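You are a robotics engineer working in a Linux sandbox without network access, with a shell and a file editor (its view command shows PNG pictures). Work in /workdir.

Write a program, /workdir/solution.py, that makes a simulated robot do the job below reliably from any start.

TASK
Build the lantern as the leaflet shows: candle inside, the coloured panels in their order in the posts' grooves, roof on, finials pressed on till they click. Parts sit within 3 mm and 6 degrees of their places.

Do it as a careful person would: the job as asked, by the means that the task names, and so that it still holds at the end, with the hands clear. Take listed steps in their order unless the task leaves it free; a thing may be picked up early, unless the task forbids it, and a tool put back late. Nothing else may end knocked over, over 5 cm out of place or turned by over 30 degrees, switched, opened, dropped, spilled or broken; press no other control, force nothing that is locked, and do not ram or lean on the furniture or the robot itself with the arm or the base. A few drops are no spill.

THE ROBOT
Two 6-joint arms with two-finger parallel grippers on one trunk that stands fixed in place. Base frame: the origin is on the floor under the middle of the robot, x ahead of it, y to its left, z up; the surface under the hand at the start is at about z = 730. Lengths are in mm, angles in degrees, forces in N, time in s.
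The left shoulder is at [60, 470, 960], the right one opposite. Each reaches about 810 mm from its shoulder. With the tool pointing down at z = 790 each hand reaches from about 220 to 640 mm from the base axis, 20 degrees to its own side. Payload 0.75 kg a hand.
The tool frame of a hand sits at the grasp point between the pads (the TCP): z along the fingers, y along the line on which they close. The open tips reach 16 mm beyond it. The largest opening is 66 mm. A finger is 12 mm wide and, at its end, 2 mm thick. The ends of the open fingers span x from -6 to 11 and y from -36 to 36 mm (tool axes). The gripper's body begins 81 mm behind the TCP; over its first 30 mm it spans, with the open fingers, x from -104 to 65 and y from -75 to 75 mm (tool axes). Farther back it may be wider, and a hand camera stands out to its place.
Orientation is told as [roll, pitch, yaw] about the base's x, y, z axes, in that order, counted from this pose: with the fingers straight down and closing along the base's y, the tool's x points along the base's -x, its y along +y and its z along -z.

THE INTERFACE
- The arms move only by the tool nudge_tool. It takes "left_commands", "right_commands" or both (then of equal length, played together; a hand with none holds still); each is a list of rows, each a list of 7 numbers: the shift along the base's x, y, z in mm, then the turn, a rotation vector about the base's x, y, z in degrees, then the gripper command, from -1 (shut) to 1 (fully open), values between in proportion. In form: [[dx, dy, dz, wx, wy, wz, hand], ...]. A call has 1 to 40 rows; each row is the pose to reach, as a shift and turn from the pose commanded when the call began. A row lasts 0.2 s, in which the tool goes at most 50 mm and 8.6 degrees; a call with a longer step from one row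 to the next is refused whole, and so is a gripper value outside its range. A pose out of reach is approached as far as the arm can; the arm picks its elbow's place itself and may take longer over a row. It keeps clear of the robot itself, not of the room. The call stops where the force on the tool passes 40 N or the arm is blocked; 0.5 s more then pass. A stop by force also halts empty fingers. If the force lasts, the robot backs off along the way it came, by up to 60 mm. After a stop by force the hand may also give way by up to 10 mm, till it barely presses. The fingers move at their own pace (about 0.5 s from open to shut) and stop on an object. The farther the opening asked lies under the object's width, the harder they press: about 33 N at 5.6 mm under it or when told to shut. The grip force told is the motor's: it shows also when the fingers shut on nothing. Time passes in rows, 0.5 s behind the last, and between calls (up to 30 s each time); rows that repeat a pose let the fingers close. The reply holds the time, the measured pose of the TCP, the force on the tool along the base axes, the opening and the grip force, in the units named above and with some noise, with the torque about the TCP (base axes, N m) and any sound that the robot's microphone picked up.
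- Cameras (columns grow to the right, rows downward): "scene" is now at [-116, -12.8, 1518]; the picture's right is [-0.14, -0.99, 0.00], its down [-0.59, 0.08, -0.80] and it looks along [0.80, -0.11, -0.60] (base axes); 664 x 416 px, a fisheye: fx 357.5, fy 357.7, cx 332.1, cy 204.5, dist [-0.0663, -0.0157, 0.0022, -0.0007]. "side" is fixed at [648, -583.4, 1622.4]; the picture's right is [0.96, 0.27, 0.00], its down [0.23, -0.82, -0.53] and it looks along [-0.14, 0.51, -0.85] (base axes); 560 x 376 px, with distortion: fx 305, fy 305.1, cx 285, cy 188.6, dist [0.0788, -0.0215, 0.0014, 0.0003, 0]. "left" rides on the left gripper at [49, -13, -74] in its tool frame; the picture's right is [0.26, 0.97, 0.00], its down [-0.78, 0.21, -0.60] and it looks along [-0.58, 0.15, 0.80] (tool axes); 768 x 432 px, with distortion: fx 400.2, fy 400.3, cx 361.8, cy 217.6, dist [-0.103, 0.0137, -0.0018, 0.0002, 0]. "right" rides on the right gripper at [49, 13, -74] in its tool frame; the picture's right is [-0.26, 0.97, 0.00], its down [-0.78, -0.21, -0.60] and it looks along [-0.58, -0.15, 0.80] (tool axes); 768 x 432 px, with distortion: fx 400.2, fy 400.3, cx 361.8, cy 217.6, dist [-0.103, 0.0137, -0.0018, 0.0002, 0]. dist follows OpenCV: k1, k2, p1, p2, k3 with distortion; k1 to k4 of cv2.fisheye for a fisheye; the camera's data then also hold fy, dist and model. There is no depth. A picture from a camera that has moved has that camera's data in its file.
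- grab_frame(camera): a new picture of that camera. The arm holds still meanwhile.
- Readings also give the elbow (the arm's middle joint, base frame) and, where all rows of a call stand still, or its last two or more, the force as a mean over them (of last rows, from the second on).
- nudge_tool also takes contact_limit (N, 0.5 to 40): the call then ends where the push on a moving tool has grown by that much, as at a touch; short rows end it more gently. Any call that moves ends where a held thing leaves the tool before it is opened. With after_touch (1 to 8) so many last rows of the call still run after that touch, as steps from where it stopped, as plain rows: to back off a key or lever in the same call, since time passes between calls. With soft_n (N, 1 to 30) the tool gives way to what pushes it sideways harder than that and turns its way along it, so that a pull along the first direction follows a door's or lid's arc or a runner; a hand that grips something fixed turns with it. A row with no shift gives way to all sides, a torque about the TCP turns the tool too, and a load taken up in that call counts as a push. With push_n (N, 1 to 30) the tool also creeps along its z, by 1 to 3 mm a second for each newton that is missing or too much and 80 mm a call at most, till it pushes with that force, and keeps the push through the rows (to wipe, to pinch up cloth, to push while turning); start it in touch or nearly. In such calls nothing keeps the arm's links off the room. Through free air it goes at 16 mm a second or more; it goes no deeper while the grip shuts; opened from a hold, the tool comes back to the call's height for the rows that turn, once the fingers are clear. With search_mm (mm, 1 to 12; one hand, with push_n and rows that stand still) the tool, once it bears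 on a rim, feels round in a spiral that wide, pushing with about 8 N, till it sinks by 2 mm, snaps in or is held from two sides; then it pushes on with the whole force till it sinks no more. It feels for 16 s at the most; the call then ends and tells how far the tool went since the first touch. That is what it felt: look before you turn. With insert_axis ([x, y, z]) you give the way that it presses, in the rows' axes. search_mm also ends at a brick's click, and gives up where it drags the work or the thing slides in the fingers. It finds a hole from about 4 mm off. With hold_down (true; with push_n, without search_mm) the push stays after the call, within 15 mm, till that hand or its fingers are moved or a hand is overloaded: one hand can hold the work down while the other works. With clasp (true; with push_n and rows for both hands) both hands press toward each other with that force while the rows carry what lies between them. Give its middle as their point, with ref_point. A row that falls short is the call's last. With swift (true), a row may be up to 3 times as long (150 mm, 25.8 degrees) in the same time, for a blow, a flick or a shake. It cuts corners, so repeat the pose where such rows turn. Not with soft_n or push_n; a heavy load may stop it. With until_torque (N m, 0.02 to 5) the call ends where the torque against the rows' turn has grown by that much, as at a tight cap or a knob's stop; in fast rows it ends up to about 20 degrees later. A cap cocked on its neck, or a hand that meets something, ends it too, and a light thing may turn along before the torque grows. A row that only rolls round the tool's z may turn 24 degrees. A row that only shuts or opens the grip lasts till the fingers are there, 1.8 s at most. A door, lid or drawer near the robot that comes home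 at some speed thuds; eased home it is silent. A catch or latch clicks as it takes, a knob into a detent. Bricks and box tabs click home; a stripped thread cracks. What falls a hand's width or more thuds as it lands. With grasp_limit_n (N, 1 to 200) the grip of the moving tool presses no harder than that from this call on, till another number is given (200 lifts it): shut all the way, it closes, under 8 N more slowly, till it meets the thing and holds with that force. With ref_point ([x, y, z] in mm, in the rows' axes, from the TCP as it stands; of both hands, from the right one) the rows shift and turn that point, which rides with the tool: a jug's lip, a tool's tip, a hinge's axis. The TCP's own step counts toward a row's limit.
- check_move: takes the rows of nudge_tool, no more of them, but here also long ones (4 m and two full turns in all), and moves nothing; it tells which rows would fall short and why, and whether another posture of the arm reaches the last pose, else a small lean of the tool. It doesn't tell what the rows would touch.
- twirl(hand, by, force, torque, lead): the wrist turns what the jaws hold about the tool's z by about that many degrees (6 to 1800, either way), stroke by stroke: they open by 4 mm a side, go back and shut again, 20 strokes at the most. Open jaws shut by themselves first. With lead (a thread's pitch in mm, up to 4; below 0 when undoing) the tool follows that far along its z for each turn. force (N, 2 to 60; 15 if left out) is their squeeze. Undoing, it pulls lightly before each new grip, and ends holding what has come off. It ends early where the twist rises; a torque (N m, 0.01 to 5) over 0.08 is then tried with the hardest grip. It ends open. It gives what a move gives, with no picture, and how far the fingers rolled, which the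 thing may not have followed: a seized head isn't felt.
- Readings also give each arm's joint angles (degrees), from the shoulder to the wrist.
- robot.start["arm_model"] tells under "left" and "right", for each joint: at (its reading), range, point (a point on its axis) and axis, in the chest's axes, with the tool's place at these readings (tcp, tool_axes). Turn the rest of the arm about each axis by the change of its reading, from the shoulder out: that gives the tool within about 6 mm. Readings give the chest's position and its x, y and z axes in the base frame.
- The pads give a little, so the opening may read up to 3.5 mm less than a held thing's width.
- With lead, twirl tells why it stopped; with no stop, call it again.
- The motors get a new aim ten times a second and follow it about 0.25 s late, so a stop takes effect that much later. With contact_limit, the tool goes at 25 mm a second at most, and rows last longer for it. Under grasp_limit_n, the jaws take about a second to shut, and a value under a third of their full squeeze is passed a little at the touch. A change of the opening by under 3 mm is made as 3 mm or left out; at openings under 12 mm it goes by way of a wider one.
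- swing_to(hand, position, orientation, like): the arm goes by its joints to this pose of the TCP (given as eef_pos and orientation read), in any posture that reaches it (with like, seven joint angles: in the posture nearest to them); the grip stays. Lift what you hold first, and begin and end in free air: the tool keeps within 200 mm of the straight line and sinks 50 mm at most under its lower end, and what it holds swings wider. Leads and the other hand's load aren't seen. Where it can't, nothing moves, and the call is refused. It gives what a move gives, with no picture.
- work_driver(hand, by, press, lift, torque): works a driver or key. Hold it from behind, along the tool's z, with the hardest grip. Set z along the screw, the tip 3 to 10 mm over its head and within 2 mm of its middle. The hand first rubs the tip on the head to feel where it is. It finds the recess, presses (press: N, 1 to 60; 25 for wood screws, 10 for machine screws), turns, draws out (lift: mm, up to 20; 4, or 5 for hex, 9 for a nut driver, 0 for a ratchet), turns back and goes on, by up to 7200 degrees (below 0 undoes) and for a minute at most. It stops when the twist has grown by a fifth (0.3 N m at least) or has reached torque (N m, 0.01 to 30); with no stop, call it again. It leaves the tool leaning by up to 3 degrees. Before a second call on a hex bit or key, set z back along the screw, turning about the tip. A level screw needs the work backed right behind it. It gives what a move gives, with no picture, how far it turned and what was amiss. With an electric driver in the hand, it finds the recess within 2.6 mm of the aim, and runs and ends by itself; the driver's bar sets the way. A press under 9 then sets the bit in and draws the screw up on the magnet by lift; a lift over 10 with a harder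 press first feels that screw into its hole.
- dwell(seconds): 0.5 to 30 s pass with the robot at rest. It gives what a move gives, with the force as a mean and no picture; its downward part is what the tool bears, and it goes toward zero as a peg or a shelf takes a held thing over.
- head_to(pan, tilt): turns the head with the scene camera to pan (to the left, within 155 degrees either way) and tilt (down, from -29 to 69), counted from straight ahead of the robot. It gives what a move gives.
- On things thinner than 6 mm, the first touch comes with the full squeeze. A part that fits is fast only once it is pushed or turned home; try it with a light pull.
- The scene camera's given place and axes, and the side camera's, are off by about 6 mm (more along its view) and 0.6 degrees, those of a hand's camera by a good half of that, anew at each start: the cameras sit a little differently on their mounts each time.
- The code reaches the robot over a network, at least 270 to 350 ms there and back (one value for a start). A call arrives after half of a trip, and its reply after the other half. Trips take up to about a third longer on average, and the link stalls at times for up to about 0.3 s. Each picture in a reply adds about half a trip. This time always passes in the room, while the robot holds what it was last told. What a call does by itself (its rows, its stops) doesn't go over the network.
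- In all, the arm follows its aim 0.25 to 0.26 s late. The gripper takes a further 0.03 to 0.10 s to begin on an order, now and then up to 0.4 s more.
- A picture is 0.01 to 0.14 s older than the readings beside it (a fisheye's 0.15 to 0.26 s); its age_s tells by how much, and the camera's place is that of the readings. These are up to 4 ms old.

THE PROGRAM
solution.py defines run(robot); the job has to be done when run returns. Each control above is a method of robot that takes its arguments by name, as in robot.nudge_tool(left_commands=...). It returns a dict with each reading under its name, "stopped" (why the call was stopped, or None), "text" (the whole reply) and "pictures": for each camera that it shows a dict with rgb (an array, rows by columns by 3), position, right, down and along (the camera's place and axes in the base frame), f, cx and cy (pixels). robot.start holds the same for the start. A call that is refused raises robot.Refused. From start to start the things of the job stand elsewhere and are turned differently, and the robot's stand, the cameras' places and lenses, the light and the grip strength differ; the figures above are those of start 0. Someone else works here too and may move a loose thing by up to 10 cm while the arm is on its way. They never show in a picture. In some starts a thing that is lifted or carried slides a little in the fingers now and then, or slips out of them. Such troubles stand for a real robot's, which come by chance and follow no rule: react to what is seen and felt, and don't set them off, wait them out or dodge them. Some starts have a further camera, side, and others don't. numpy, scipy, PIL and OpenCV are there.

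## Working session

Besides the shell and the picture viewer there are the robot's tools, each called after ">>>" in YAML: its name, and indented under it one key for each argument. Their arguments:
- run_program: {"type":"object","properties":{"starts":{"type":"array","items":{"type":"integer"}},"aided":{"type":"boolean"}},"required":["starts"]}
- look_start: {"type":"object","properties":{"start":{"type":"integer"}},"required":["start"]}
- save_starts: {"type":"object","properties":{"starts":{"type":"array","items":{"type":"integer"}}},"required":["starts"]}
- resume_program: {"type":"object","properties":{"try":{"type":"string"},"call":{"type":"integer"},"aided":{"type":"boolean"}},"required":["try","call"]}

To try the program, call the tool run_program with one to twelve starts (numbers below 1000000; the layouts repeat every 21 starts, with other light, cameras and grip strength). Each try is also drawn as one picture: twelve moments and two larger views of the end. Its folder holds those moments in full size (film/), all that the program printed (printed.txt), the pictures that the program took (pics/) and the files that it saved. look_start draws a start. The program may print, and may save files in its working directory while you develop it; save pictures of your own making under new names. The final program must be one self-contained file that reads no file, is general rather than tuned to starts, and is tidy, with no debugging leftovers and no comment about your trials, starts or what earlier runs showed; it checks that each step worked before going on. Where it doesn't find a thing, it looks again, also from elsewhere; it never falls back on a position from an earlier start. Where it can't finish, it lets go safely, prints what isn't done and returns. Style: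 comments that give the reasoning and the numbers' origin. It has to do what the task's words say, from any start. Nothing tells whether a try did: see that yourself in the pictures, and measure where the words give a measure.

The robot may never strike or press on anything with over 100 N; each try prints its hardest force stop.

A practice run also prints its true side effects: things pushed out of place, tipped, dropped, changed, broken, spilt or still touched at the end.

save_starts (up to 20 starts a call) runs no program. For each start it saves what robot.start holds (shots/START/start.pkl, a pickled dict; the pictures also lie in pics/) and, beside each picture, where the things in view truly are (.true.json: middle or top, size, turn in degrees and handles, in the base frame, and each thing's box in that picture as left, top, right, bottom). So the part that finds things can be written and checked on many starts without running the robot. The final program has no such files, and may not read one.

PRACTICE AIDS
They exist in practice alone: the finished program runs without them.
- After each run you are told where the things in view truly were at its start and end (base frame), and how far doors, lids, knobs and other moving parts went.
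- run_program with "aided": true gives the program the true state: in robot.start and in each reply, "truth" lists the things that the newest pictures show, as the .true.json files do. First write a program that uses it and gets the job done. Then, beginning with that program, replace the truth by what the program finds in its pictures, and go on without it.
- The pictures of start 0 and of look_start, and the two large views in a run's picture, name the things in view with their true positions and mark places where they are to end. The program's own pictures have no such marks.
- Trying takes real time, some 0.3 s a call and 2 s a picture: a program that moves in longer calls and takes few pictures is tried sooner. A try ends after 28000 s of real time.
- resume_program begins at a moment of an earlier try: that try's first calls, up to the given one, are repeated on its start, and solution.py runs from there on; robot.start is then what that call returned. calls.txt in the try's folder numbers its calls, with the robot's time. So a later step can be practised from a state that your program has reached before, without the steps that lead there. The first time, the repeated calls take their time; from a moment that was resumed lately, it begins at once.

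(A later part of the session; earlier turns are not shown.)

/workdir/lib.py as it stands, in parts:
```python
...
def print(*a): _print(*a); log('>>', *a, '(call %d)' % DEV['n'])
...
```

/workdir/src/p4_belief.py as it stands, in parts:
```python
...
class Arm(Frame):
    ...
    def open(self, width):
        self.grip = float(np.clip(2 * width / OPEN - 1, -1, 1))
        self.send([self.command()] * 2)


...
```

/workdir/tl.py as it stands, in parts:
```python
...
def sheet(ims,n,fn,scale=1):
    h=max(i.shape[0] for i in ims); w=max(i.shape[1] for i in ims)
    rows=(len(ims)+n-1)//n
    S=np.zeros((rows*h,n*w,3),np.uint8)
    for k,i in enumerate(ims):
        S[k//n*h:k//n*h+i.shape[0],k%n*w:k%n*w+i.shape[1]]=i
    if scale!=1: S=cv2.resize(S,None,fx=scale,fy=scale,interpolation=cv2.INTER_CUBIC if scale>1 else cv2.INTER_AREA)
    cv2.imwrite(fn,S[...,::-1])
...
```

>>> run_program:
  starts: [201,202,203,204,205,206,207,208,209,210,211,212]
  aided: false

```text
start 201: the program ran to its end; ended at 1707 s after 959 calls; force stops 0; side effects: none; picture: runs/046_start201/film.png
truly, at the start (base frame, mm): lantern base middle [528.0, -97.0, 741.0], turned -90.0 degrees; candle holder middle [375.0, 307.0, 745.0], turned 58.0 degrees; battery candle middle [313.0, 203.0, 748.0], turned -118.0 degrees; grooved post middle [593.0, 253.0, 812.0], turned -90.0 degrees; red panel middle [548.0, -276.0, 792.0], turned -90.0 degrees; grooved post middle [593.0, 193.0, 812.0], turned 0.0 degrees; yellow panel middle [460.0, -276.0, 792.0], turned -90.0 degrees; grooved post middle [593.0, 133.0, 812.0], turned 0.0 degrees; green panel middle [592.0, -276.0, 792.0], turned -90.0 degrees; grooved post middle [593.0, 73.0, 812.0], turned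 -90.0 degrees; blue panel middle [504.0, -276.0, 792.0], turned -90.0 degrees; domed roof middle [528.0, -416.0, 766.0], turned -90.0 degrees; brass finial middle [473.0, 123.0, 751.0], turned -90.0 degrees; brass finial middle [473.0, 68.0, 751.0], turned -90.0 degrees; brass finial middle [525.0, 123.0, 751.0], turned -90.0 degrees; brass finial middle [525.0, 68.0, 751.0], turned -90.0 degrees
truly, at the end (base frame, mm): lantern base middle [323.0, -14.0, 741.0], turned -92.0 degrees; candle holder middle [323.0, -14.0, 753.0], turned 26.0 degrees; battery candle middle [323.0, -15.0, 779.0], turned -135.0 degrees; grooved post middle [275.0, 37.0, 812.0], turned -89.0 degrees; red panel middle [274.0, -13.0, 808.0], turned -92.0 degrees; grooved post middle [372.0, -66.0, 813.0], turned 88.0 degrees; yellow panel middle [322.0, -65.0, 808.0], turned 178.0 degrees; grooved post middle [272.0, -63.0, 812.0], turned -3.0 degrees; green panel middle [373.0, -16.0, 808.0], turned -92.0 degrees; grooved post middle [375.0, 34.0, 812.0], turned 176.0 degrees; blue panel middle [326.0, 36.0, 808.0], turned 178.0 degrees; domed roof middle [323.0, -14.0, 897.0], turned -2.0 degrees; brass finial middle [375.0, 34.0, 891.0], turned -141.0 degrees; brass finial middle [275.0, 37.0, 891.0], turned -152.0 degrees; brass finial middle [272.0, -63.0, 891.0], turned -103.0 degrees; brass finial middle [372.0, -66.0, 891.0], turned -107.0 degrees
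Trouble: the left hand has no free way
The lantern is built.

start 202: the program ran to its end; ended at 1709 s after 926 calls; force stops 0; side effects: none; picture: runs/046_start202/film.png
truly, at the start (base frame, mm): lantern base middle [571.0, -111.0, 741.0], turned -89.0 degrees; candle holder middle [287.0, 199.0, 745.0], turned 51.0 degrees; battery candle middle [478.0, 206.0, 754.0], turned -70.0 degrees; grooved post middle [593.0, 253.0, 812.0], turned -90.0 degrees; red panel middle [558.0, -277.0, 792.0], turned -90.0 degrees; grooved post middle [593.0, 193.0, 812.0], turned 0.0 degrees; yellow panel middle [470.0, -277.0, 792.0], turned -90.0 degrees; grooved post middle [593.0, 133.0, 812.0], turned 0.0 degrees; green panel middle [602.0, -277.0, 792.0], turned -90.0 degrees; grooved post middle [593.0, 73.0, 812.0], turned -90.0 degrees; blue panel middle [514.0, -277.0, 792.0], turned -90.0 degrees; domed roof middle [538.0, -417.0, 766.0], turned -90.0 degrees; brass finial middle [473.0, 123.0, 751.0], turned -90.0 degrees; brass finial middle [473.0, 68.0, 751.0], turned -90.0 degrees; brass finial middle [525.0, 123.0, 751.0], turned -90.0 degrees; brass finial middle [525.0, 68.0, 751.0], turned -90.0 degrees
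truly, at the end (base frame, mm): lantern base middle [323.0, -12.0, 741.0], turned -90.0 degrees; candle holder middle [323.0, -12.0, 753.0], turned 51.0 degrees; battery candle middle [323.0, -13.0, 779.0], turned -101.0 degrees; grooved post middle [273.0, 38.0, 812.0], turned -91.0 degrees; red panel middle [272.0, -12.0, 808.0], turned -90.0 degrees; grooved post middle [373.0, -62.0, 812.0], turned 89.0 degrees; yellow panel middle [322.0, -62.0, 808.0], turned 180.0 degrees; grooved post middle [272.0, -62.0, 812.0], turned 0.0 degrees; green panel middle [374.0, -13.0, 808.0], turned -90.0 degrees; grooved post middle [373.0, 37.0, 812.0], turned 180.0 degrees; blue panel middle [323.0, 38.0, 808.0], turned 180.0 degrees; domed roof middle [323.0, -13.0, 897.0], turned 0.0 degrees; brass finial middle [273.0, 38.0, 891.0], turned -108.0 degrees; brass finial middle [373.0, 37.0, 891.0], turned -151.0 degrees; brass finial middle [272.0, -62.0, 891.0], turned -135.0 degrees; brass finial middle [373.0, -62.0, 891.0], turned -102.0 degrees
Trouble: the left hand has no free way
The lantern is built.

start 203: the program ran to its end; ended at 1732 s after 1012 calls; force stops 0; side effects: none; picture: runs/046_start203/film.png
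truly, at the start (base frame, mm): lantern base middle [590.0, -114.0, 741.0], turned -95.0 degrees; candle holder middle [501.0, 353.0, 745.0], turned 95.0 degrees; battery candle middle [390.0, 196.0, 748.0], turned 107.0 degrees; grooved post middle [593.0, 253.0, 812.0], turned -90.0 degrees; red panel middle [558.0, -277.0, 792.0], turned -90.0 degrees; grooved post middle [593.0, 193.0, 812.0], turned 0.0 degrees; yellow panel middle [470.0, -277.0, 792.0], turned -90.0 degrees; grooved post middle [593.0, 133.0, 812.0], turned 0.0 degrees; green panel middle [602.0, -277.0, 792.0], turned -90.0 degrees; grooved post middle [593.0, 73.0, 812.0], turned -90.0 degrees; blue panel middle [514.0, -277.0, 792.0], turned -90.0 degrees; domed roof middle [538.0, -417.0, 766.0], turned -90.0 degrees; brass finial middle [473.0, 123.0, 751.0], turned -90.0 degrees; brass finial middle [473.0, 68.0, 751.0], turned -90.0 degrees; brass finial middle [525.0, 123.0, 751.0], turned -90.0 degrees; brass finial middle [525.0, 68.0, 751.0], turned -90.0 degrees
truly, at the end (base frame, mm): lantern base middle [311.0, -10.0, 741.0], turned -89.0 degrees; candle holder middle [312.0, -10.0, 753.0], turned 44.0 degrees; battery candle middle [311.0, -10.0, 779.0], turned 93.0 degrees; grooved post middle [261.0, 40.0, 813.0], turned -89.0 degrees; red panel middle [261.0, -10.0, 808.0], turned -89.0 degrees; grooved post middle [362.0, -59.0, 812.0], turned 90.0 degrees; yellow panel middle [312.0, -59.0, 808.0], turned -179.0 degrees; grooved post middle [262.0, -60.0, 812.0], turned 1.0 degrees; green panel middle [362.0, -9.0, 808.0], turned -89.0 degrees; grooved post middle [361.0, 41.0, 812.0], turned -179.0 degrees; blue panel middle [311.0, 41.0, 808.0], turned 1.0 degrees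; domed roof middle [311.0, -10.0, 897.0], turned 1.0 degrees; brass finial middle [361.0, 41.0, 891.0], turned -135.0 degrees; brass finial middle [260.0, 40.0, 891.0], turned -136.0 degrees; brass finial middle [262.0, -60.0, 891.0], turned -141.0 degrees; brass finial middle [362.0, -59.0, 891.0], turned -57.0 degrees
Trouble: the finial is not where it was
The lantern is built.

start 204: the program ran to its end; ended at 1703 s after 951 calls; force stops 0; side effects: none; picture: runs/046_start204/film.png
truly, at the start (base frame, mm): lantern base middle [543.0, -103.0, 741.0], turned -92.0 degrees; candle holder middle [419.0, 250.0, 747.0], turned 118.0 degrees; battery candle middle [331.0, 326.0, 748.0], turned 98.0 degrees; grooved post middle [593.0, 253.0, 812.0], turned -90.0 degrees; red panel middle [533.0, -277.0, 792.0], turned -90.0 degrees; grooved post middle [593.0, 193.0, 812.0], turned 0.0 degrees; yellow panel middle [445.0, -277.0, 792.0], turned -90.0 degrees; grooved post middle [593.0, 133.0, 812.0], turned 0.0 degrees; green panel middle [577.0, -277.0, 792.0], turned -90.0 degrees; grooved post middle [593.0, 73.0, 812.0], turned -90.0 degrees; blue panel middle [489.0, -277.0, 792.0], turned -90.0 degrees; domed roof middle [514.0, -417.0, 766.0], turned -90.0 degrees; brass finial middle [473.0, 123.0, 751.0], turned -90.0 degrees; brass finial middle [473.0, 68.0, 751.0], turned -90.0 degrees; brass finial middle [525.0, 123.0, 751.0], turned -90.0 degrees; brass finial middle [525.0, 68.0, 751.0], turned -90.0 degrees
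truly, at the end (base frame, mm): lantern base middle [312.0, -1.0, 741.0], turned -91.0 degrees; candle holder middle [312.0, -1.0, 753.0], turned 86.0 degrees; battery candle middle [312.0, 0.0, 779.0], turned 66.0 degrees; grooved post middle [263.0, 50.0, 812.0], turned -91.0 degrees; red panel middle [262.0, 0.0, 808.0], turned -91.0 degrees; grooved post middle [361.0, -52.0, 813.0], turned 89.0 degrees; yellow panel middle [311.0, -51.0, 808.0], turned 179.0 degrees; grooved post middle [261.0, -50.0, 813.0], turned -1.0 degrees; green panel middle [362.0, -1.0, 808.0], turned -91.0 degrees; grooved post middle [363.0, 49.0, 812.0], turned 179.0 degrees; blue panel middle [313.0, 50.0, 808.0], turned 179.0 degrees; domed roof middle [312.0, -2.0, 897.0], turned -1.0 degrees; brass finial middle [263.0, 50.0, 891.0], turned -108.0 degrees; brass finial middle [363.0, 49.0, 891.0], turned -91.0 degrees; brass finial middle [261.0, -50.0, 891.0], turned -106.0 degrees; brass finial middle [361.0, -52.0, 891.0], turned -109.0 degrees
The lantern is built.

start 205: the program ran to its end; ended at 1669 s after 935 calls; force stops 0; side effects: none; picture: runs/046_start205/film.png
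truly, at the start (base frame, mm): lantern base middle [575.0, -99.0, 741.0], turned -90.0 degrees; candle holder middle [488.0, 348.0, 745.0], turned 48.0 degrees; battery candle middle [324.0, 228.0, 748.0], turned -151.0 degrees; grooved post middle [593.0, 253.0, 812.0], turned -90.0 degrees; red panel middle [549.0, -282.0, 792.0], turned -87.0 degrees; grooved post middle [593.0, 193.0, 812.0], turned 0.0 degrees; yellow panel middle [461.0, -286.0, 792.0], turned -87.0 degrees; grooved post middle [593.0, 133.0, 812.0], turned 0.0 degrees; green panel middle [593.0, -280.0, 792.0], turned -87.0 degrees; grooved post middle [593.0, 73.0, 812.0], turned -90.0 degrees; blue panel middle [505.0, -284.0, 792.0], turned -87.0 degrees; domed roof middle [536.0, -423.0, 766.0], turned -87.0 degrees; brass finial middle [473.0, 123.0, 751.0], turned -90.0 degrees; brass finial middle [473.0, 68.0, 751.0], turned -90.0 degrees; brass finial middle [525.0, 123.0, 751.0], turned -90.0 degrees; brass finial middle [525.0, 68.0, 751.0], turned -90.0 degrees
truly, at the end (base frame, mm): lantern base middle [318.0, -10.0, 741.0], turned -88.0 degrees; candle holder middle [318.0, -10.0, 753.0], turned 5.0 degrees; battery candle middle [319.0, -10.0, 779.0], turned -165.0 degrees; grooved post middle [266.0, 39.0, 812.0], turned -89.0 degrees; red panel middle [267.0, -12.0, 808.0], turned -89.0 degrees; grooved post middle [369.0, -59.0, 812.0], turned 91.0 degrees; yellow panel middle [319.0, -60.0, 808.0], turned -179.0 degrees; grooved post middle [269.0, -61.0, 812.0], turned 2.0 degrees; green panel middle [368.0, -9.0, 808.0], turned -89.0 degrees; grooved post middle [367.0, 41.0, 812.0], turned -178.0 degrees; blue panel middle [317.0, 41.0, 808.0], turned -178.0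 degrees; domed roof middle [317.0, -9.0, 897.0], turned 1.0 degrees; brass finial middle [367.0, 41.0, 891.0], turned -135.0 degrees; brass finial middle [266.0, 39.0, 891.0], turned -120.0 degrees; brass finial middle [269.0, -61.0, 891.0], turned -137.0 degrees; brass finial middle [369.0, -59.0, 891.0], turned -105.0 degrees
The lantern is built.

start 206: the program ran to its end; ended at 1663 s after 930 calls; force stops 0; side effects: none; picture: runs/046_start206/film.png
truly, at the start (base frame, mm): lantern base middle [551.0, -95.0, 741.0], turned -86.0 degrees; candle holder middle [321.0, 261.0, 745.0], turned 13.0 degrees; battery candle middle [494.0, 253.0, 754.0], turned -29.0 degrees; grooved post middle [593.0, 253.0, 812.0], turned -90.0 degrees; red panel middle [558.0, -277.0, 792.0], turned -90.0 degrees; grooved post middle [593.0, 193.0, 812.0], turned 0.0 degrees; yellow panel middle [470.0, -277.0, 792.0], turned -90.0 degrees; grooved post middle [593.0, 133.0, 812.0], turned 0.0 degrees; green panel middle [602.0, -277.0, 792.0], turned -90.0 degrees; grooved post middle [593.0, 73.0, 812.0], turned -90.0 degrees; blue panel middle [514.0, -277.0, 792.0], turned -90.0 degrees; domed roof middle [538.0, -417.0, 766.0], turned -90.0 degrees; brass finial middle [473.0, 123.0, 751.0], turned -90.0 degrees; brass finial middle [473.0, 68.0, 751.0], turned -90.0 degrees; brass finial middle [525.0, 123.0, 751.0], turned -90.0 degrees; brass finial middle [525.0, 68.0, 751.0], turned -90.0 degrees
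truly, at the end (base frame, mm): lantern base middle [321.0, -8.0, 741.0], turned -91.0 degrees; candle holder middle [321.0, -8.0, 753.0], turned -3.0 degrees; battery candle middle [321.0, -8.0, 779.0], turned -30.0 degrees; grooved post middle [272.0, 43.0, 813.0], turned -91.0 degrees; red panel middle [271.0, -8.0, 808.0], turned -91.0 degrees; grooved post middle [370.0, -59.0, 813.0], turned 89.0 degrees; yellow panel middle [321.0, -59.0, 808.0], turned 179.0 degrees; grooved post middle [270.0, -57.0, 812.0], turned -1.0 degrees; green panel middle [372.0, -8.0, 808.0], turned -91.0 degrees; grooved post middle [372.0, 41.0, 812.0], turned 179.0 degrees; blue panel middle [322.0, 43.0, 808.0], turned -1.0 degrees; domed roof middle [320.0, -8.0, 897.0], turned -1.0 degrees; brass finial middle [372.0, 41.0, 891.0], turned -124.0 degrees; brass finial middle [272.0, 43.0, 891.0], turned -121.0 degrees; brass finial middle [270.0, -57.0, 891.0], turned -107.0 degrees; brass finial middle [370.0, -59.0, 891.0], turned -106.0 degrees
Trouble: the finial is not where it was
The lantern is built.

start 207: the program ran to its end; ended at 1698 s after 926 calls; force stops 0; side effects: none; picture: runs/046_start207/film.png
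truly, at the start (base frame, mm): lantern base middle [562.0, -91.0, 741.0], turned -76.0 degrees; candle holder middle [373.0, 249.0, 745.0], turned 141.0 degrees; battery candle middle [467.0, 252.0, 754.0], turned -58.0 degrees; grooved post middle [593.0, 253.0, 812.0], turned -90.0 degrees; red panel middle [538.0, -275.0, 792.0], turned -89.0 degrees; grooved post middle [593.0, 193.0, 812.0], turned 0.0 degrees; yellow panel middle [450.0, -277.0, 792.0], turned -89.0 degrees; grooved post middle [593.0, 133.0, 812.0], turned 0.0 degrees; green panel middle [582.0, -275.0, 792.0], turned -89.0 degrees; grooved post middle [593.0, 73.0, 812.0], turned -90.0 degrees; blue panel middle [494.0, -276.0, 792.0], turned -89.0 degrees; domed roof middle [521.0, -416.0, 766.0], turned -89.0 degrees; brass finial middle [473.0, 123.0, 751.0], turned -90.0 degrees; brass finial middle [473.0, 68.0, 751.0], turned -90.0 degrees; brass finial middle [525.0, 123.0, 751.0], turned -90.0 degrees; brass finial middle [525.0, 68.0, 751.0], turned -90.0 degrees
truly, at the end (base frame, mm): lantern base middle [318.0, -17.0, 741.0], turned -91.0 degrees; candle holder middle [317.0, -17.0, 753.0], turned 126.0 degrees; battery candle middle [318.0, -17.0, 779.0], turned -72.0 degrees; grooved post middle [269.0, 33.0, 812.0], turned -91.0 degrees; red panel middle [268.0, -17.0, 808.0], turned -91.0 degrees; grooved post middle [368.0, -68.0, 812.0], turned 89.0 degrees; yellow panel middle [319.0, -68.0, 808.0], turned 179.0 degrees; grooved post middle [268.0, -67.0, 812.0], turned -1.0 degrees; green panel middle [369.0, -18.0, 808.0], turned -91.0 degrees; grooved post middle [369.0, 32.0, 812.0], turned 180.0 degrees; blue panel middle [319.0, 33.0, 808.0], turned 180.0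 degrees; domed roof middle [318.0, -17.0, 897.0], turned -1.0 degrees; brass finial middle [269.0, 33.0, 891.0], turned -106.0 degrees; brass finial middle [369.0, 32.0, 891.0], turned -99.0 degrees; brass finial middle [268.0, -67.0, 891.0], turned -107.0 degrees; brass finial middle [368.0, -68.0, 891.0], turned -106.0 degrees
The lantern is built.

start 208: the program ran to its end; ended at 873 s after 477 calls; force stops 0; side effects: none; picture: runs/046_start208/film.png
truly, at the start (base frame, mm): lantern base middle [552.0, -110.0, 741.0], turned -84.0 degrees; candle holder middle [343.0, 254.0, 745.0], turned 58.0 degrees; battery candle middle [498.0, 193.0, 754.0], turned -90.0 degrees; grooved post middle [593.0, 253.0, 812.0], turned -90.0 degrees; red panel middle [556.0, -282.0, 792.0], turned -91.0 degrees; grooved post middle [593.0, 193.0, 812.0], turned 0.0 degrees; yellow panel middle [468.0, -281.0, 792.0], turned -91.0 degrees; grooved post middle [593.0, 133.0, 812.0], turned 0.0 degrees; green panel middle [600.0, -282.0, 792.0], turned -91.0 degrees; grooved post middle [593.0, 73.0, 812.0], turned -90.0 degrees; blue panel middle [512.0, -281.0, 792.0], turned -91.0 degrees; domed roof middle [535.0, -421.0, 766.0], turned -91.0 degrees; brass finial middle [473.0, 123.0, 751.0], turned -90.0 degrees; brass finial middle [473.0, 68.0, 751.0], turned -90.0 degrees; brass finial middle [525.0, 123.0, 751.0], turned -90.0 degrees; brass finial middle [525.0, 68.0, 751.0], turned -90.0 degrees
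truly, at the end (base frame, mm): lantern base middle [323.0, -12.0, 741.0], turned -91.0 degrees; candle holder middle [323.0, -12.0, 753.0], turned 43.0 degrees; battery candle middle [322.0, -13.0, 779.0], turned -90.0 degrees; grooved post middle [273.0, 39.0, 812.0], turned -90.0 degrees; red panel middle [564.0, -284.0, 792.0], turned -91.0 degrees; grooved post middle [372.0, -63.0, 813.0], turned 90.0 degrees; yellow panel middle [468.0, -282.0, 792.0], turned -91.0 degrees; grooved post middle [272.0, -61.0, 812.0], turned -1.0 degrees; green panel middle [600.0, -284.0, 792.0], turned -91.0 degrees; grooved post middle [373.0, 37.0, 812.0], turned 177.0 degrees; blue panel middle [324.0, 39.0, 808.0], turned 179.0 degrees; domed roof middle [536.0, -423.0, 766.0], turned -91.0 degrees; brass finial middle [473.0, 123.0, 751.0], turned -90.0 degrees; brass finial middle [473.0, 68.0, 751.0], turned -90.0 degrees; brass finial middle [525.0, 123.0, 751.0], turned -90.0 degrees; brass finial middle [525.0, 68.0, 751.0], turned -90.0 degrees
Trouble: the green panel is not where it was
Trouble: no hand can bring the green panel to its place
Trouble: no hand can bring the green panel to its place
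Trouble: no hand can bring the green panel to its place
Trouble: no hand can bring the green panel to its place
Trouble: no hand can bring the green panel to its place
Trouble: no hand can bring the green panel to its place
Trouble: no hand can bring the green panel to its place
Not done: a green panel is not in place; a yellow panel is not in place; a red panel is not in place; a roof is not in place; a finial is not in place; a finial is not in place; a finial is not in place; a finial is not in place; not all finials have clicked

start 209: the program ran to its end; ended at 753 s after 395 calls; force stops 0; side effects: lantern light on the floor; picture: runs/046_start209/film.png
truly, at the start (base frame, mm): lantern base middle [591.0, -98.0, 741.0], turned -177.0 degrees; candle holder middle [304.0, 189.0, 745.0], turned 35.0 degrees; battery candle middle [498.0, 193.0, 754.0], turned -90.0 degrees; grooved post middle [593.0, 253.0, 812.0], turned -90.0 degrees; red panel middle [552.0, -279.0, 792.0], turned -92.0 degrees; grooved post middle [593.0, 193.0, 812.0], turned 0.0 degrees; yellow panel middle [464.0, -276.0, 792.0], turned -92.0 degrees; grooved post middle [593.0, 133.0, 812.0], turned 0.0 degrees; green panel middle [596.0, -281.0, 792.0], turned -92.0 degrees; grooved post middle [593.0, 73.0, 812.0], turned -90.0 degrees; blue panel middle [508.0, -278.0, 792.0], turned -92.0 degrees; domed roof middle [526.0, -418.0, 766.0], turned -92.0 degrees; brass finial middle [473.0, 123.0, 751.0], turned -90.0 degrees; brass finial middle [473.0, 68.0, 751.0], turned -90.0 degrees; brass finial middle [525.0, 123.0, 751.0], turned -90.0 degrees; brass finial middle [525.0, 68.0, 751.0], turned -90.0 degrees
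truly, at the end (base frame, mm): lantern base middle [334.0, -6.0, 741.0], turned 178.0 degrees; candle holder middle [415.0, 220.0, 748.0], turned 141.0 degrees; battery candle middle [-445.0, 1452.0, 18.0], turned -171.0 degrees; grooved post middle [593.0, 253.0, 812.0], turned -90.0 degrees; red panel middle [552.0, -279.0, 792.0], turned -92.0 degrees; grooved post middle [593.0, 193.0, 812.0], turned 0.0 degrees; yellow panel middle [464.0, -276.0, 792.0], turned -92.0 degrees; grooved post middle [593.0, 133.0, 812.0], turned 0.0 degrees; green panel middle [596.0, -281.0, 792.0], turned -92.0 degrees; grooved post middle [593.0, 73.0, 812.0], turned -90.0 degrees; blue panel middle [508.0, -278.0, 792.0], turned -92.0 degrees; domed roof middle [526.0, -418.0, 766.0], turned -92.0 degrees; brass finial middle [473.0, 123.0, 751.0], turned -90.0 degrees; brass finial middle [473.0, 68.0, 751.0], turned -90.0 degrees; brass finial middle [525.0, 123.0, 751.0], turned -90.0 degrees; brass finial middle [525.0, 68.0, 751.0], turned -90.0 degrees
Trouble: the candle is not where it was
Trouble: the candle is nowhere to be seen
Trouble: the candle is nowhere to be seen
Trouble: the candle is nowhere to be seen
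Trouble: the candle is nowhere to be seen
Trouble: the candle is nowhere to be seen
Trouble: the candle is not where it was
Trouble: the candle is nowhere to be seen
Not done: a candle is not in place; a post is not in place; a post is not in place; a post is not in place; a post is not in place; a blue panel is not in place; a green panel is not in place; a yellow panel is not in place; a red panel is not in place; a roof is not in place; a finial is not in place; a finial is not in place; a finial is not in place; a finial is not in place; not all finials have clicked

start 210: the program ran to its end; ended at 1593 s after 919 calls; force stops 0; side effects: none; picture: runs/046_start210/film.png
truly, at the start (base frame, mm): lantern base middle [564.0, -75.0, 741.0], turned -90.0 degrees; candle holder middle [498.0, 263.0, 751.0], turned -90.0 degrees; battery candle middle [498.0, 193.0, 754.0], turned -90.0 degrees; grooved post middle [593.0, 253.0, 812.0], turned -90.0 degrees; red panel middle [558.0, -277.0, 792.0], turned -90.0 degrees; grooved post middle [593.0, 193.0, 812.0], turned 0.0 degrees; yellow panel middle [470.0, -277.0, 792.0], turned -90.0 degrees; grooved post middle [593.0, 133.0, 812.0], turned 0.0 degrees; green panel middle [602.0, -277.0, 792.0], turned -90.0 degrees; grooved post middle [593.0, 73.0, 812.0], turned -90.0 degrees; blue panel middle [514.0, -277.0, 792.0], turned -90.0 degrees; domed roof middle [538.0, -417.0, 766.0], turned -90.0 degrees; brass finial middle [473.0, 123.0, 751.0], turned -90.0 degrees; brass finial middle [473.0, 68.0, 751.0], turned -90.0 degrees; brass finial middle [525.0, 123.0, 751.0], turned -90.0 degrees; brass finial middle [525.0, 68.0, 751.0], turned -90.0 degrees
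truly, at the end (base frame, mm): lantern base middle [319.0, -11.0, 741.0], turned -91.0 degrees; candle holder middle [319.0, -11.0, 753.0], turned 179.0 degrees; battery candle middle [320.0, -11.0, 779.0], turned -16.0 degrees; grooved post middle [270.0, 40.0, 812.0], turned -90.0 degrees; red panel middle [270.0, -11.0, 808.0], turned -91.0 degrees; grooved post middle [369.0, -61.0, 812.0], turned 89.0 degrees; yellow panel middle [319.0, -60.0, 808.0], turned 180.0 degrees; grooved post middle [269.0, -60.0, 812.0], turned -1.0 degrees; green panel middle [370.0, -11.0, 808.0], turned -91.0 degrees; grooved post middle [370.0, 39.0, 812.0], turned 179.0 degrees; blue panel middle [321.0, 39.0, 808.0], turned 0.0 degrees; domed roof middle [320.0, -11.0, 897.0], turned -1.0 degrees; brass finial middle [370.0, 39.0, 891.0], turned -106.0 degrees; brass finial middle [270.0, 40.0, 891.0], turned -123.0 degrees; brass finial middle [269.0, -60.0, 891.0], turned -138.0 degrees; brass finial middle [369.0, -61.0, 891.0], turned -110.0 degrees
The lantern is built.

start 211: the program ran to its end; ended at 1623 s after 906 calls; force stops 0; side effects: none; picture: runs/046_start211/film.png
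truly, at the start (base frame, mm): lantern base middle [536.0, -161.0, 741.0], turned -89.0 degrees; candle holder middle [480.0, 155.0, 751.0], turned 150.0 degrees; battery candle middle [351.0, 246.0, 748.0], turned -48.0 degrees; grooved post middle [593.0, 203.0, 812.0], turned -90.0 degrees; red panel middle [553.0, -332.0, 792.0], turned -87.0 degrees; grooved post middle [593.0, 143.0, 812.0], turned 0.0 degrees; yellow panel middle [465.0, -336.0, 792.0], turned -87.0 degrees; grooved post middle [593.0, 83.0, 812.0], turned 0.0 degrees; green panel middle [597.0, -330.0, 792.0], turned -87.0 degrees; grooved post middle [593.0, 23.0, 812.0], turned -90.0 degrees; blue panel middle [509.0, -334.0, 792.0], turned -87.0 degrees; domed roof middle [540.0, -473.0, 766.0], turned -87.0 degrees; brass finial middle [473.0, 73.0, 751.0], turned -90.0 degrees; brass finial middle [473.0, 18.0, 751.0], turned -90.0 degrees; brass finial middle [525.0, 73.0, 751.0], turned -90.0 degrees; brass finial middle [525.0, 18.0, 751.0], turned -90.0 degrees
truly, at the end (base frame, mm): lantern base middle [314.0, -12.0, 741.0], turned -90.0 degrees; candle holder middle [315.0, -12.0, 753.0], turned 149.0 degrees; battery candle middle [315.0, -13.0, 779.0], turned -63.0 degrees; grooved post middle [264.0, 38.0, 812.0], turned -90.0 degrees; red panel middle [264.0, -12.0, 808.0], turned -89.0 degrees; grooved post middle [365.0, -61.0, 812.0], turned 90.0 degrees; yellow panel middle [315.0, -61.0, 808.0], turned -180.0 degrees; grooved post middle [265.0, -62.0, 812.0], turned 1.0 degrees; green panel middle [365.0, -12.0, 808.0], turned -90.0 degrees; grooved post middle [364.0, 39.0, 812.0], turned -180.0 degrees; blue panel middle [314.0, 39.0, 808.0], turned 1.0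 degrees; domed roof middle [314.0, -12.0, 897.0], turned 1.0 degrees; brass finial middle [264.0, 38.0, 891.0], turned -138.0 degrees; brass finial middle [364.0, 39.0, 891.0], turned -44.0 degrees; brass finial middle [265.0, -62.0, 891.0], turned -134.0 degrees; brass finial middle [365.0, -61.0, 891.0], turned -105.0 degrees
The lantern is built.

start 212: the program ran to its end; ended at 1690 s after 971 calls; force stops 0; side effects: none; picture: runs/046_start212/film.png
truly, at the start (base frame, mm): lantern base middle [549.0, -95.0, 741.0], turned -87.0 degrees; candle holder middle [320.0, 220.0, 745.0], turned 122.0 degrees; battery candle middle [394.0, 192.0, 748.0], turned 10.0 degrees; grooved post middle [593.0, 253.0, 812.0], turned -90.0 degrees; red panel middle [554.0, -280.0, 792.0], turned -93.0 degrees; grooved post middle [593.0, 193.0, 812.0], turned 0.0 degrees; yellow panel middle [466.0, -274.0, 792.0], turned -93.0 degrees; grooved post middle [593.0, 133.0, 812.0], turned 0.0 degrees; green panel middle [598.0, -282.0, 792.0], turned -93.0 degrees; grooved post middle [593.0, 73.0, 812.0], turned -90.0 degrees; blue panel middle [510.0, -277.0, 792.0], turned -93.0 degrees; domed roof middle [526.0, -418.0, 766.0], turned -93.0 degrees; brass finial middle [473.0, 123.0, 751.0], turned -90.0 degrees; brass finial middle [473.0, 68.0, 751.0], turned -90.0 degrees; brass finial middle [525.0, 123.0, 751.0], turned -90.0 degrees; brass finial middle [525.0, 68.0, 751.0], turned -90.0 degrees
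truly, at the end (base frame, mm): lantern base middle [315.0, -8.0, 741.0], turned -91.0 degrees; candle holder middle [314.0, -7.0, 753.0], turned 107.0 degrees; battery candle middle [314.0, -7.0, 779.0], turned -20.0 degrees; grooved post middle [265.0, 43.0, 812.0], turned -91.0 degrees; red panel middle [264.0, -7.0, 808.0], turned -91.0 degrees; grooved post middle [365.0, -58.0, 812.0], turned 89.0 degrees; yellow panel middle [314.0, -58.0, 808.0], turned 180.0 degrees; grooved post middle [264.0, -57.0, 812.0], turned 1.0 degrees; green panel middle [366.0, -8.0, 808.0], turned -91.0 degrees; grooved post middle [366.0, 42.0, 812.0], turned 179.0 degrees; blue panel middle [315.0, 42.0, 808.0], turned 179.0 degrees; domed roof middle [315.0, -8.0, 897.0], turned 0.0 degrees; brass finial middle [366.0, 42.0, 891.0], turned -105.0 degrees; brass finial middle [264.0, -57.0, 891.0], turned -135.0 degrees; brass finial middle [265.0, 43.0, 891.0], turned -120.0 degrees; brass finial middle [365.0, -58.0, 891.0], turned -121.0 degrees
Trouble: the finial is not where it was
The lantern is built.
```

View /workdir/runs/046_start209/film.png

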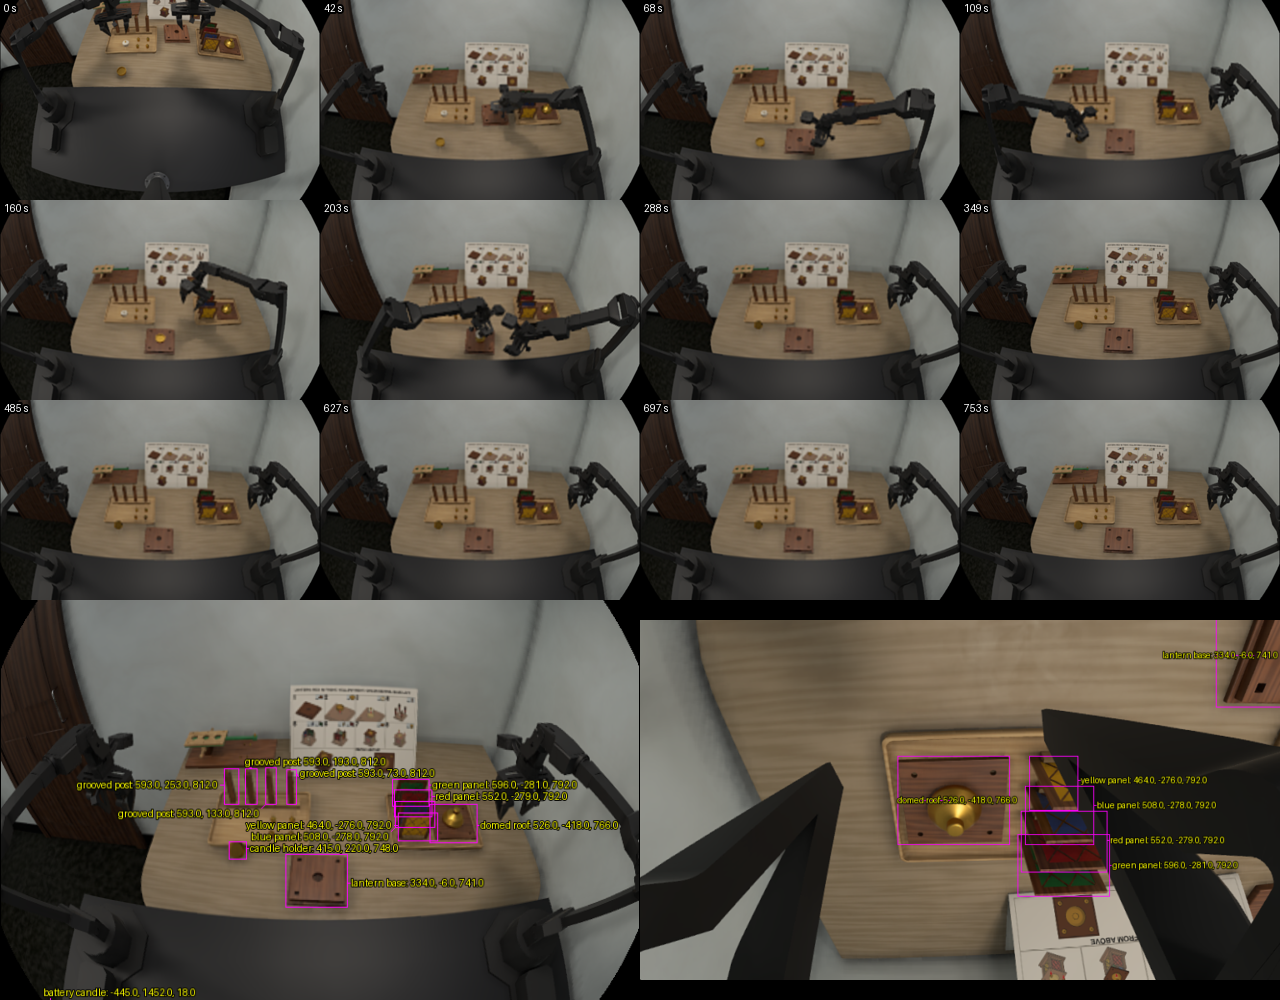

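```bash
cd /workdir; ls runs/046_start209/pics | head -70 | tr '\n' ' '; head -c 6000 runs/046_start209/calls.txt
```

```text
000_left.json 000_left.png 000_right.json 000_right.png 000_scene.json 000_scene.png 000_side.json 000_side.png 007_scene.json 007_scene.png 010_right.json 010_right.png 012_right.json 012_right.png 015_right.json 015_right.png 039_right.json 039_right.png 042_right.json 042_right.png 046_left.json 046_left.png 048_left.json 048_left.png 052_left.json 052_left.png 055_left.json 055_left.png 075_right.json 075_right.png 076_left.json 076_left.png 082_right.json 082_right.png 083_left.json 083_left.png 086_right.json 086_right.png 087_left.json 087_left.png 095_right.json 095_right.png 096_left.json 096_left.png 098_right.json 098_right.png 099_left.json 099_left.png 108_right.json 108_right.png 115_left.json 115_left.png 118_left.json 118_left.png 136_right.json 136_right.png 137_left.json 137_left.png 142_right.json 142_right.png 143_left.json 143_left.png 146_right.json 146_right.png 147_left.json 147_left.png 156_right.json 156_right.png 157_left.json 157_left.png 1 1.6 s nudge_tool
2 4.4 s nudge_tool
3 5.7 s nudge_tool
4 8.9 s nudge_tool
5 10.5 s head_to
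6 10.8 s grab_frame
7 23.3 s nudge_tool
8 23.6 s grab_frame
9 26.5 s nudge_tool
10 26.8 s grab_frame
11 30.2 s nudge_tool
12 30.6 s grab_frame
13 32.5 s nudge_tool
14 33.5 s nudge_tool
15 35.1 s nudge_tool
16 36.6 s nudge_tool
17 38.0 s nudge_tool
18 40.0 s nudge_tool
19 42.1 s nudge_tool
20 44.1 s nudge_tool
21 46.1 s nudge_tool
22 48.3 s nudge_tool
23 50.3 s nudge_tool
24 52.2 s nudge_tool
25 54.2 s nudge_tool
26 55.4 s nudge_tool
27 56.9 s nudge_tool
28 59.5 s nudge_tool
29 62.2 s nudge_tool
30 63.4 s nudge_tool
31 63.7 s grab_frame
32 67.6 s nudge_tool
33 67.9 s grab_frame
34 72.1 s nudge_tool
35 76.4 s nudge_tool
36 76.7 s grab_frame
37 81.0 s nudge_tool
38 81.3 s grab_frame
39 85.5 s nudge_tool
40 89.2 s nudge_tool
41 89.6 s grab_frame
42 91.6 s nudge_tool
43 91.9 s grab_frame
44 93.7 s nudge_tool
45 95.3 s nudge_tool
46 96.6 s nudge_tool
47 98.0 s nudge_tool
48 99.0 s nudge_tool
49 100.1 s nudge_tool
50 101.1 s nudge_tool
51 102.2 s nudge_tool
52 103.2 s nudge_tool
53 104.6 s nudge_tool
54 106.5 s nudge_tool
55 107.9 s nudge_tool
56 109.3 s nudge_tool
57 113.0 s nudge_tool
58 117.1 s nudge_tool
59 117.4 s grab_frame
60 117.9 s grab_frame
61 120.3 s nudge_tool
62 121.3 s nudge_tool
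63 122.4 s nudge_tool
64 124.0 s nudge_tool
65 124.3 s grab_frame
66 124.8 s grab_frame
67 133.0 s nudge_tool
68 133.3 s grab_frame
69 133.8 s grab_frame
70 135.5 s nudge_tool
71 136.5 s nudge_tool
72 137.8 s nudge_tool
73 138.8 s nudge_tool
74 140.0 s nudge_tool
75 141.1 s nudge_tool
76 141.4 s grab_frame
77 141.9 s grab_frame
78 143.8 s nudge_tool
79 144.1 s grab_frame
80 144.6 s grab_frame
81 146.2 s nudge_tool
82 147.2 s nudge_tool
83 148.3 s nudge_tool
84 149.3 s nudge_tool
85 150.5 s nudge_tool
86 152.0 s nudge_tool
87 154.6 s nudge_tool
88 154.9 s grab_frame
89 159.9 s nudge_tool
90 165.2 s nudge_tool
91 171.2 s nudge_tool
92 172.7 s nudge_tool
93 173.0 s grab_frame
94 174.9 s nudge_tool
95 177.2 s nudge_tool
96 177.5 s grab_frame
97 179.2 s nudge_tool
98 180.9 s nudge_tool
99 182.4 s nudge_tool
100 183.4 s nudge_tool
101 184.5 s nudge_tool
102 185.5 s nudge_tool
103 186.6 s nudge_tool
104 188.2 s nudge_tool
105 190.1 s nudge_tool
106 191.6 s nudge_tool
107 193.0 s nudge_tool
108 194.4 s nudge_tool
109 199.7 s nudge_tool
110 203.2 s nudge_tool
111 203.5 s grab_frame
112 204.0 s grab_frame
113 206.8 s nudge_tool
114 207.8 s nudge_tool
115 208.9 s nudge_tool
116 210.3 s nudge_tool
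117 210.6 s grab_frame
118 211.1 s grab_frame
119 220.3 s nudge_tool
120 220.7 s grab_frame
121 221.2 s grab_frame
122 223.1 s nudge_tool
123 224.2 s nudge_tool
124 225.2 s nudge_tool
125 226.2 s nudge_tool
126 227.3 s nudge_tool
127 228.5 s nudge_tool
128 230.0 s nudge_tool
129 231.0 s nudge_tool
130 231.3 s grab_frame
131 231.8 s grab_frame
132 233.1 s grab_frame
133 233.6 s grab_frame
134 235.5 s nudge_tool
135 236.5 s nudge_tool
136 237.6 s nudge_tool
137 238.6 s nudge_tool
138 239.6 s nudge_tool
139 240.9 s nudge_tool
140 241.9 s nudge_tool
141 242.9 s nudge_tool
142 244.0 s nudge_tool
143 245.0 s nudge_tool
144 246.0 s nudge_tool
145 247.1 s nudge_tool
146 248.3 s nudge_tool
147 250.9 s nudge_tool
148 253.6 s nudge_tool
149 253.9 s grab_frame
150 260.4 s nudge_tool
151 262.4 s nudge_tool
152 263.8 s nudge_tool
153 264.2 s grab_frame
154 267.0 s nudge_tool
155 270.6 s nudge_tool
156 271.9 s nudge_tool
157 273.2 s head_to
158 273.5 s grab_frame
159 277.1 s nudge_tool
160 277.4 s grab_frame
161 280.9 s nudge_tool
162 284.2 s nudge_tool
163 284.5 s grab_frame
164 288.0 s nudge_tool
165 291.3 s nudge_tool
166 291.6 s grab_frame
167 295.1 s nudge_tool
168 298.4 s nudge_tool
169 298.7 s grab_frame
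170 302.1 s nudge_tool
171 304.4 s nudge_tool
172 304.7 s grab_frame
173 307.1 s nudge_tool
174 309.4 s nudge_tool
175 309.7 s grab_frame
176 312.3 s nudge_tool
177 315.7 s nudge_tool
178 316.0 s grab_frame
179 319.5 s nudge_tool
180 321.7 s nudge_tool
181 322.1 s grab_frame
182 324.5 s nudge_tool
183 326.4 s nudge_tool
184 326.7 s grab_frame
185 328.8 s nudge_tool
186 330.7 s nudge_tool
187 331.1 s grab_frame
188 333.1 s nudge_tool
189 336.0 s nudge_tool
190 336.3 s grab_frame
191 338.9 s nudge_tool
192 341.4 s nudge_tool
193 341.7 s grab_frame
194 343.8 s nudge_tool
195 346.2 s nudge_tool
196 347.5 s nudge_tool
197 348.8 s head_to
198 349.1 s grab_frame
199 353.8 s nudge_tool
200 354.1 s grab_frame
201 357.9 s nudge_tool
202 361.1 s nudge_tool
203 361.5 s grab_frame
204 365.5 s nudge_tool
205 368.8 s nudge_tool
206 369.1 s grab_frame
207 372.6 s nudge_tool
208 375.9 s nudge_tool
209 376.2 s grab_frame
210 381.3 s nudge_tool
211 383.6 s nudge_tool
212 383.9 s grab_frame
213 386.5 s nudge_tool
214 388.8 s nudge_tool
215 389.1 s grab_frame
216 392.2 s nudge_tool
217 395.6 s nudge_tool
218 395.9 s grab_frame
219 400.5 s nudge_tool
220 402.8 s nudge_tool
221 403.1 s grab_frame
222 405.8 s nudge_tool
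223 407.6 s nudge_tool
224 407.9 s grab_frame
225 410.4 s nudge_tool
226 412.3 s nudge_tool
227 412.6 s grab_frame
228 414.9 s nudge_tool
229 417.6 s nudge_tool
230 418.0 s grab_frame
231 420.8 s nudge_tool
232 423.3 s nudge_tool
233 423.6 s grab_frame
234 425.8 s nudge_tool
235 428.3 s nudge_tool
236 429.5 s nudge_tool
237 432.8 s nudge_tool
238 433.1 s grab_frame
239 437.0 s nudge_tool
240 440.3 s nudge_tool
241 440.6 s grab_frame
242 444.6 s nudge_tool
243 447.9 s nudge_tool
244 448.2 s grab_frame
245 451.8 s nudge_tool
246 455.1 s nudge_tool
247 455.5 s grab_frame
248 460.6 s nudge_tool
249 462.9 s nudge_tool
250 463.2 s grab_frame
251 465.8 s nudge_tool
252 468.1 s nudge_tool
253 468.4 s grab_frame
254 472.0 s nudge_tool
255 475.3 s nudge_tool
256 475.7 s grab_frame
257 480.1 s nudge_tool
258 482.4 s nudge_tool
259 482.7 s grab_frame
260 485.4 s nudge_tool
261 487.2 s nudge_tool
262 487.6 s grab_frame
263 490.1 s nudge_tool
264 492.0 s nudge_tool
265 492.3 s grab_frame
266 494.6 s nudge_tool
267 497.6 s nudge_tool
268 497.9 s grab_frame
269 5
```

```bash
cd /workdir && cat > sp.py <<'E'
"sp.py RUN i j ... [-b box] [-k scale] [-n cols]: the saved pictures of a final-build run, by running number"
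import sys,glob,cv2,argparse,numpy as np
from tl import sheet
a=argparse.ArgumentParser(); a.add_argument('run'); a.add_argument('i',nargs='*',type=int); a.add_argument('-b'); a.add_argument('-k',type=float,default=1); a.add_argument('-n',type=int,default=2); a=a.parse_args()
F=sorted(glob.glob(f'/workdir/runs/{a.run}*/pics/*.png'),key=lambda f:int(f.split('/')[-1].split('_')[0]))
C=[l.split() for l in open(glob.glob(f'/workdir/runs/{a.run}*/calls.txt')[0]) if 'grab_frame' in l]
F=[f for f in F if not f.split('/')[-1].startswith('000')]
if not a.i: print(' '.join(f"{i}:{f.split('/')[-1][:-4]}/c{c[0]}" for i,(f,c) in enumerate(zip(F,C))))
else:
    I=[]
    for i in a.i:
        im=cv2.imread(F[i])[...,::-1]
        if 'scene' not in F[i]: im=im[::-1,::-1]
        if a.b: x0,y0,x1,y1=map(int,a.b.split(',')); im=im[y0:y1,x0:x1]
        im=cv2.resize((255*(im/255.)**.7).astype(np.uint8),None,fx=a.k,fy=a.k,interpolation=cv2.INTER_CUBIC if a.k>=1 else cv2.INTER_AREA)
        cv2.putText(im,f"{i} c{C[i][0]} {F[i].split('_')[-1][:-4]}",(4,14),0,.5,(0,255,255)); I.append(im)
    sheet(I,min(a.n,len(I)),'/workdir/v/a.png')
E
python3 sp.py 046_start209 | cut -c1-900; python3 sp.py 046_start209 23 24 25 26 27 28 29 30 31 32 33 34 -k 0.65 -n 3
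```

```text
0:007_scene/c6 1:010_right/c8 2:012_right/c10 3:015_right/c12 4:039_right/c31 5:042_right/c33 6:046_left/c36 7:048_left/c38 8:052_left/c41 9:055_left/c43 10:075_right/c59 11:076_left/c60 12:082_right/c65 13:083_left/c66 14:086_right/c68 15:087_left/c69 16:095_right/c76 17:096_left/c77 18:098_right/c79 19:099_left/c80 20:108_right/c88 21:115_left/c93 22:118_left/c96 23:136_right/c111 24:137_left/c112 25:142_right/c117 26:143_left/c118 27:146_right/c120 28:147_left/c121 29:156_right/c130 30:157_left/c131 31:158_right/c132 32:160_left/c133 33:177_right/c149 34:182_left/c153 35:187_scene/c158 36:189_right/c160 37:192_left/c163 38:196_right/c166 39:199_left/c169 40:203_right/c172 41:206_left/c175 42:209_right/c178 43:213_left/c181 44:216_right/c184 45:219_left/c187 46:222_right/c190 47:226_left/c193 48:231_scene/c198 49:233_right/c200 50:236_left/c203 51:240_right/c206 52:243_left/c209 53:246
```

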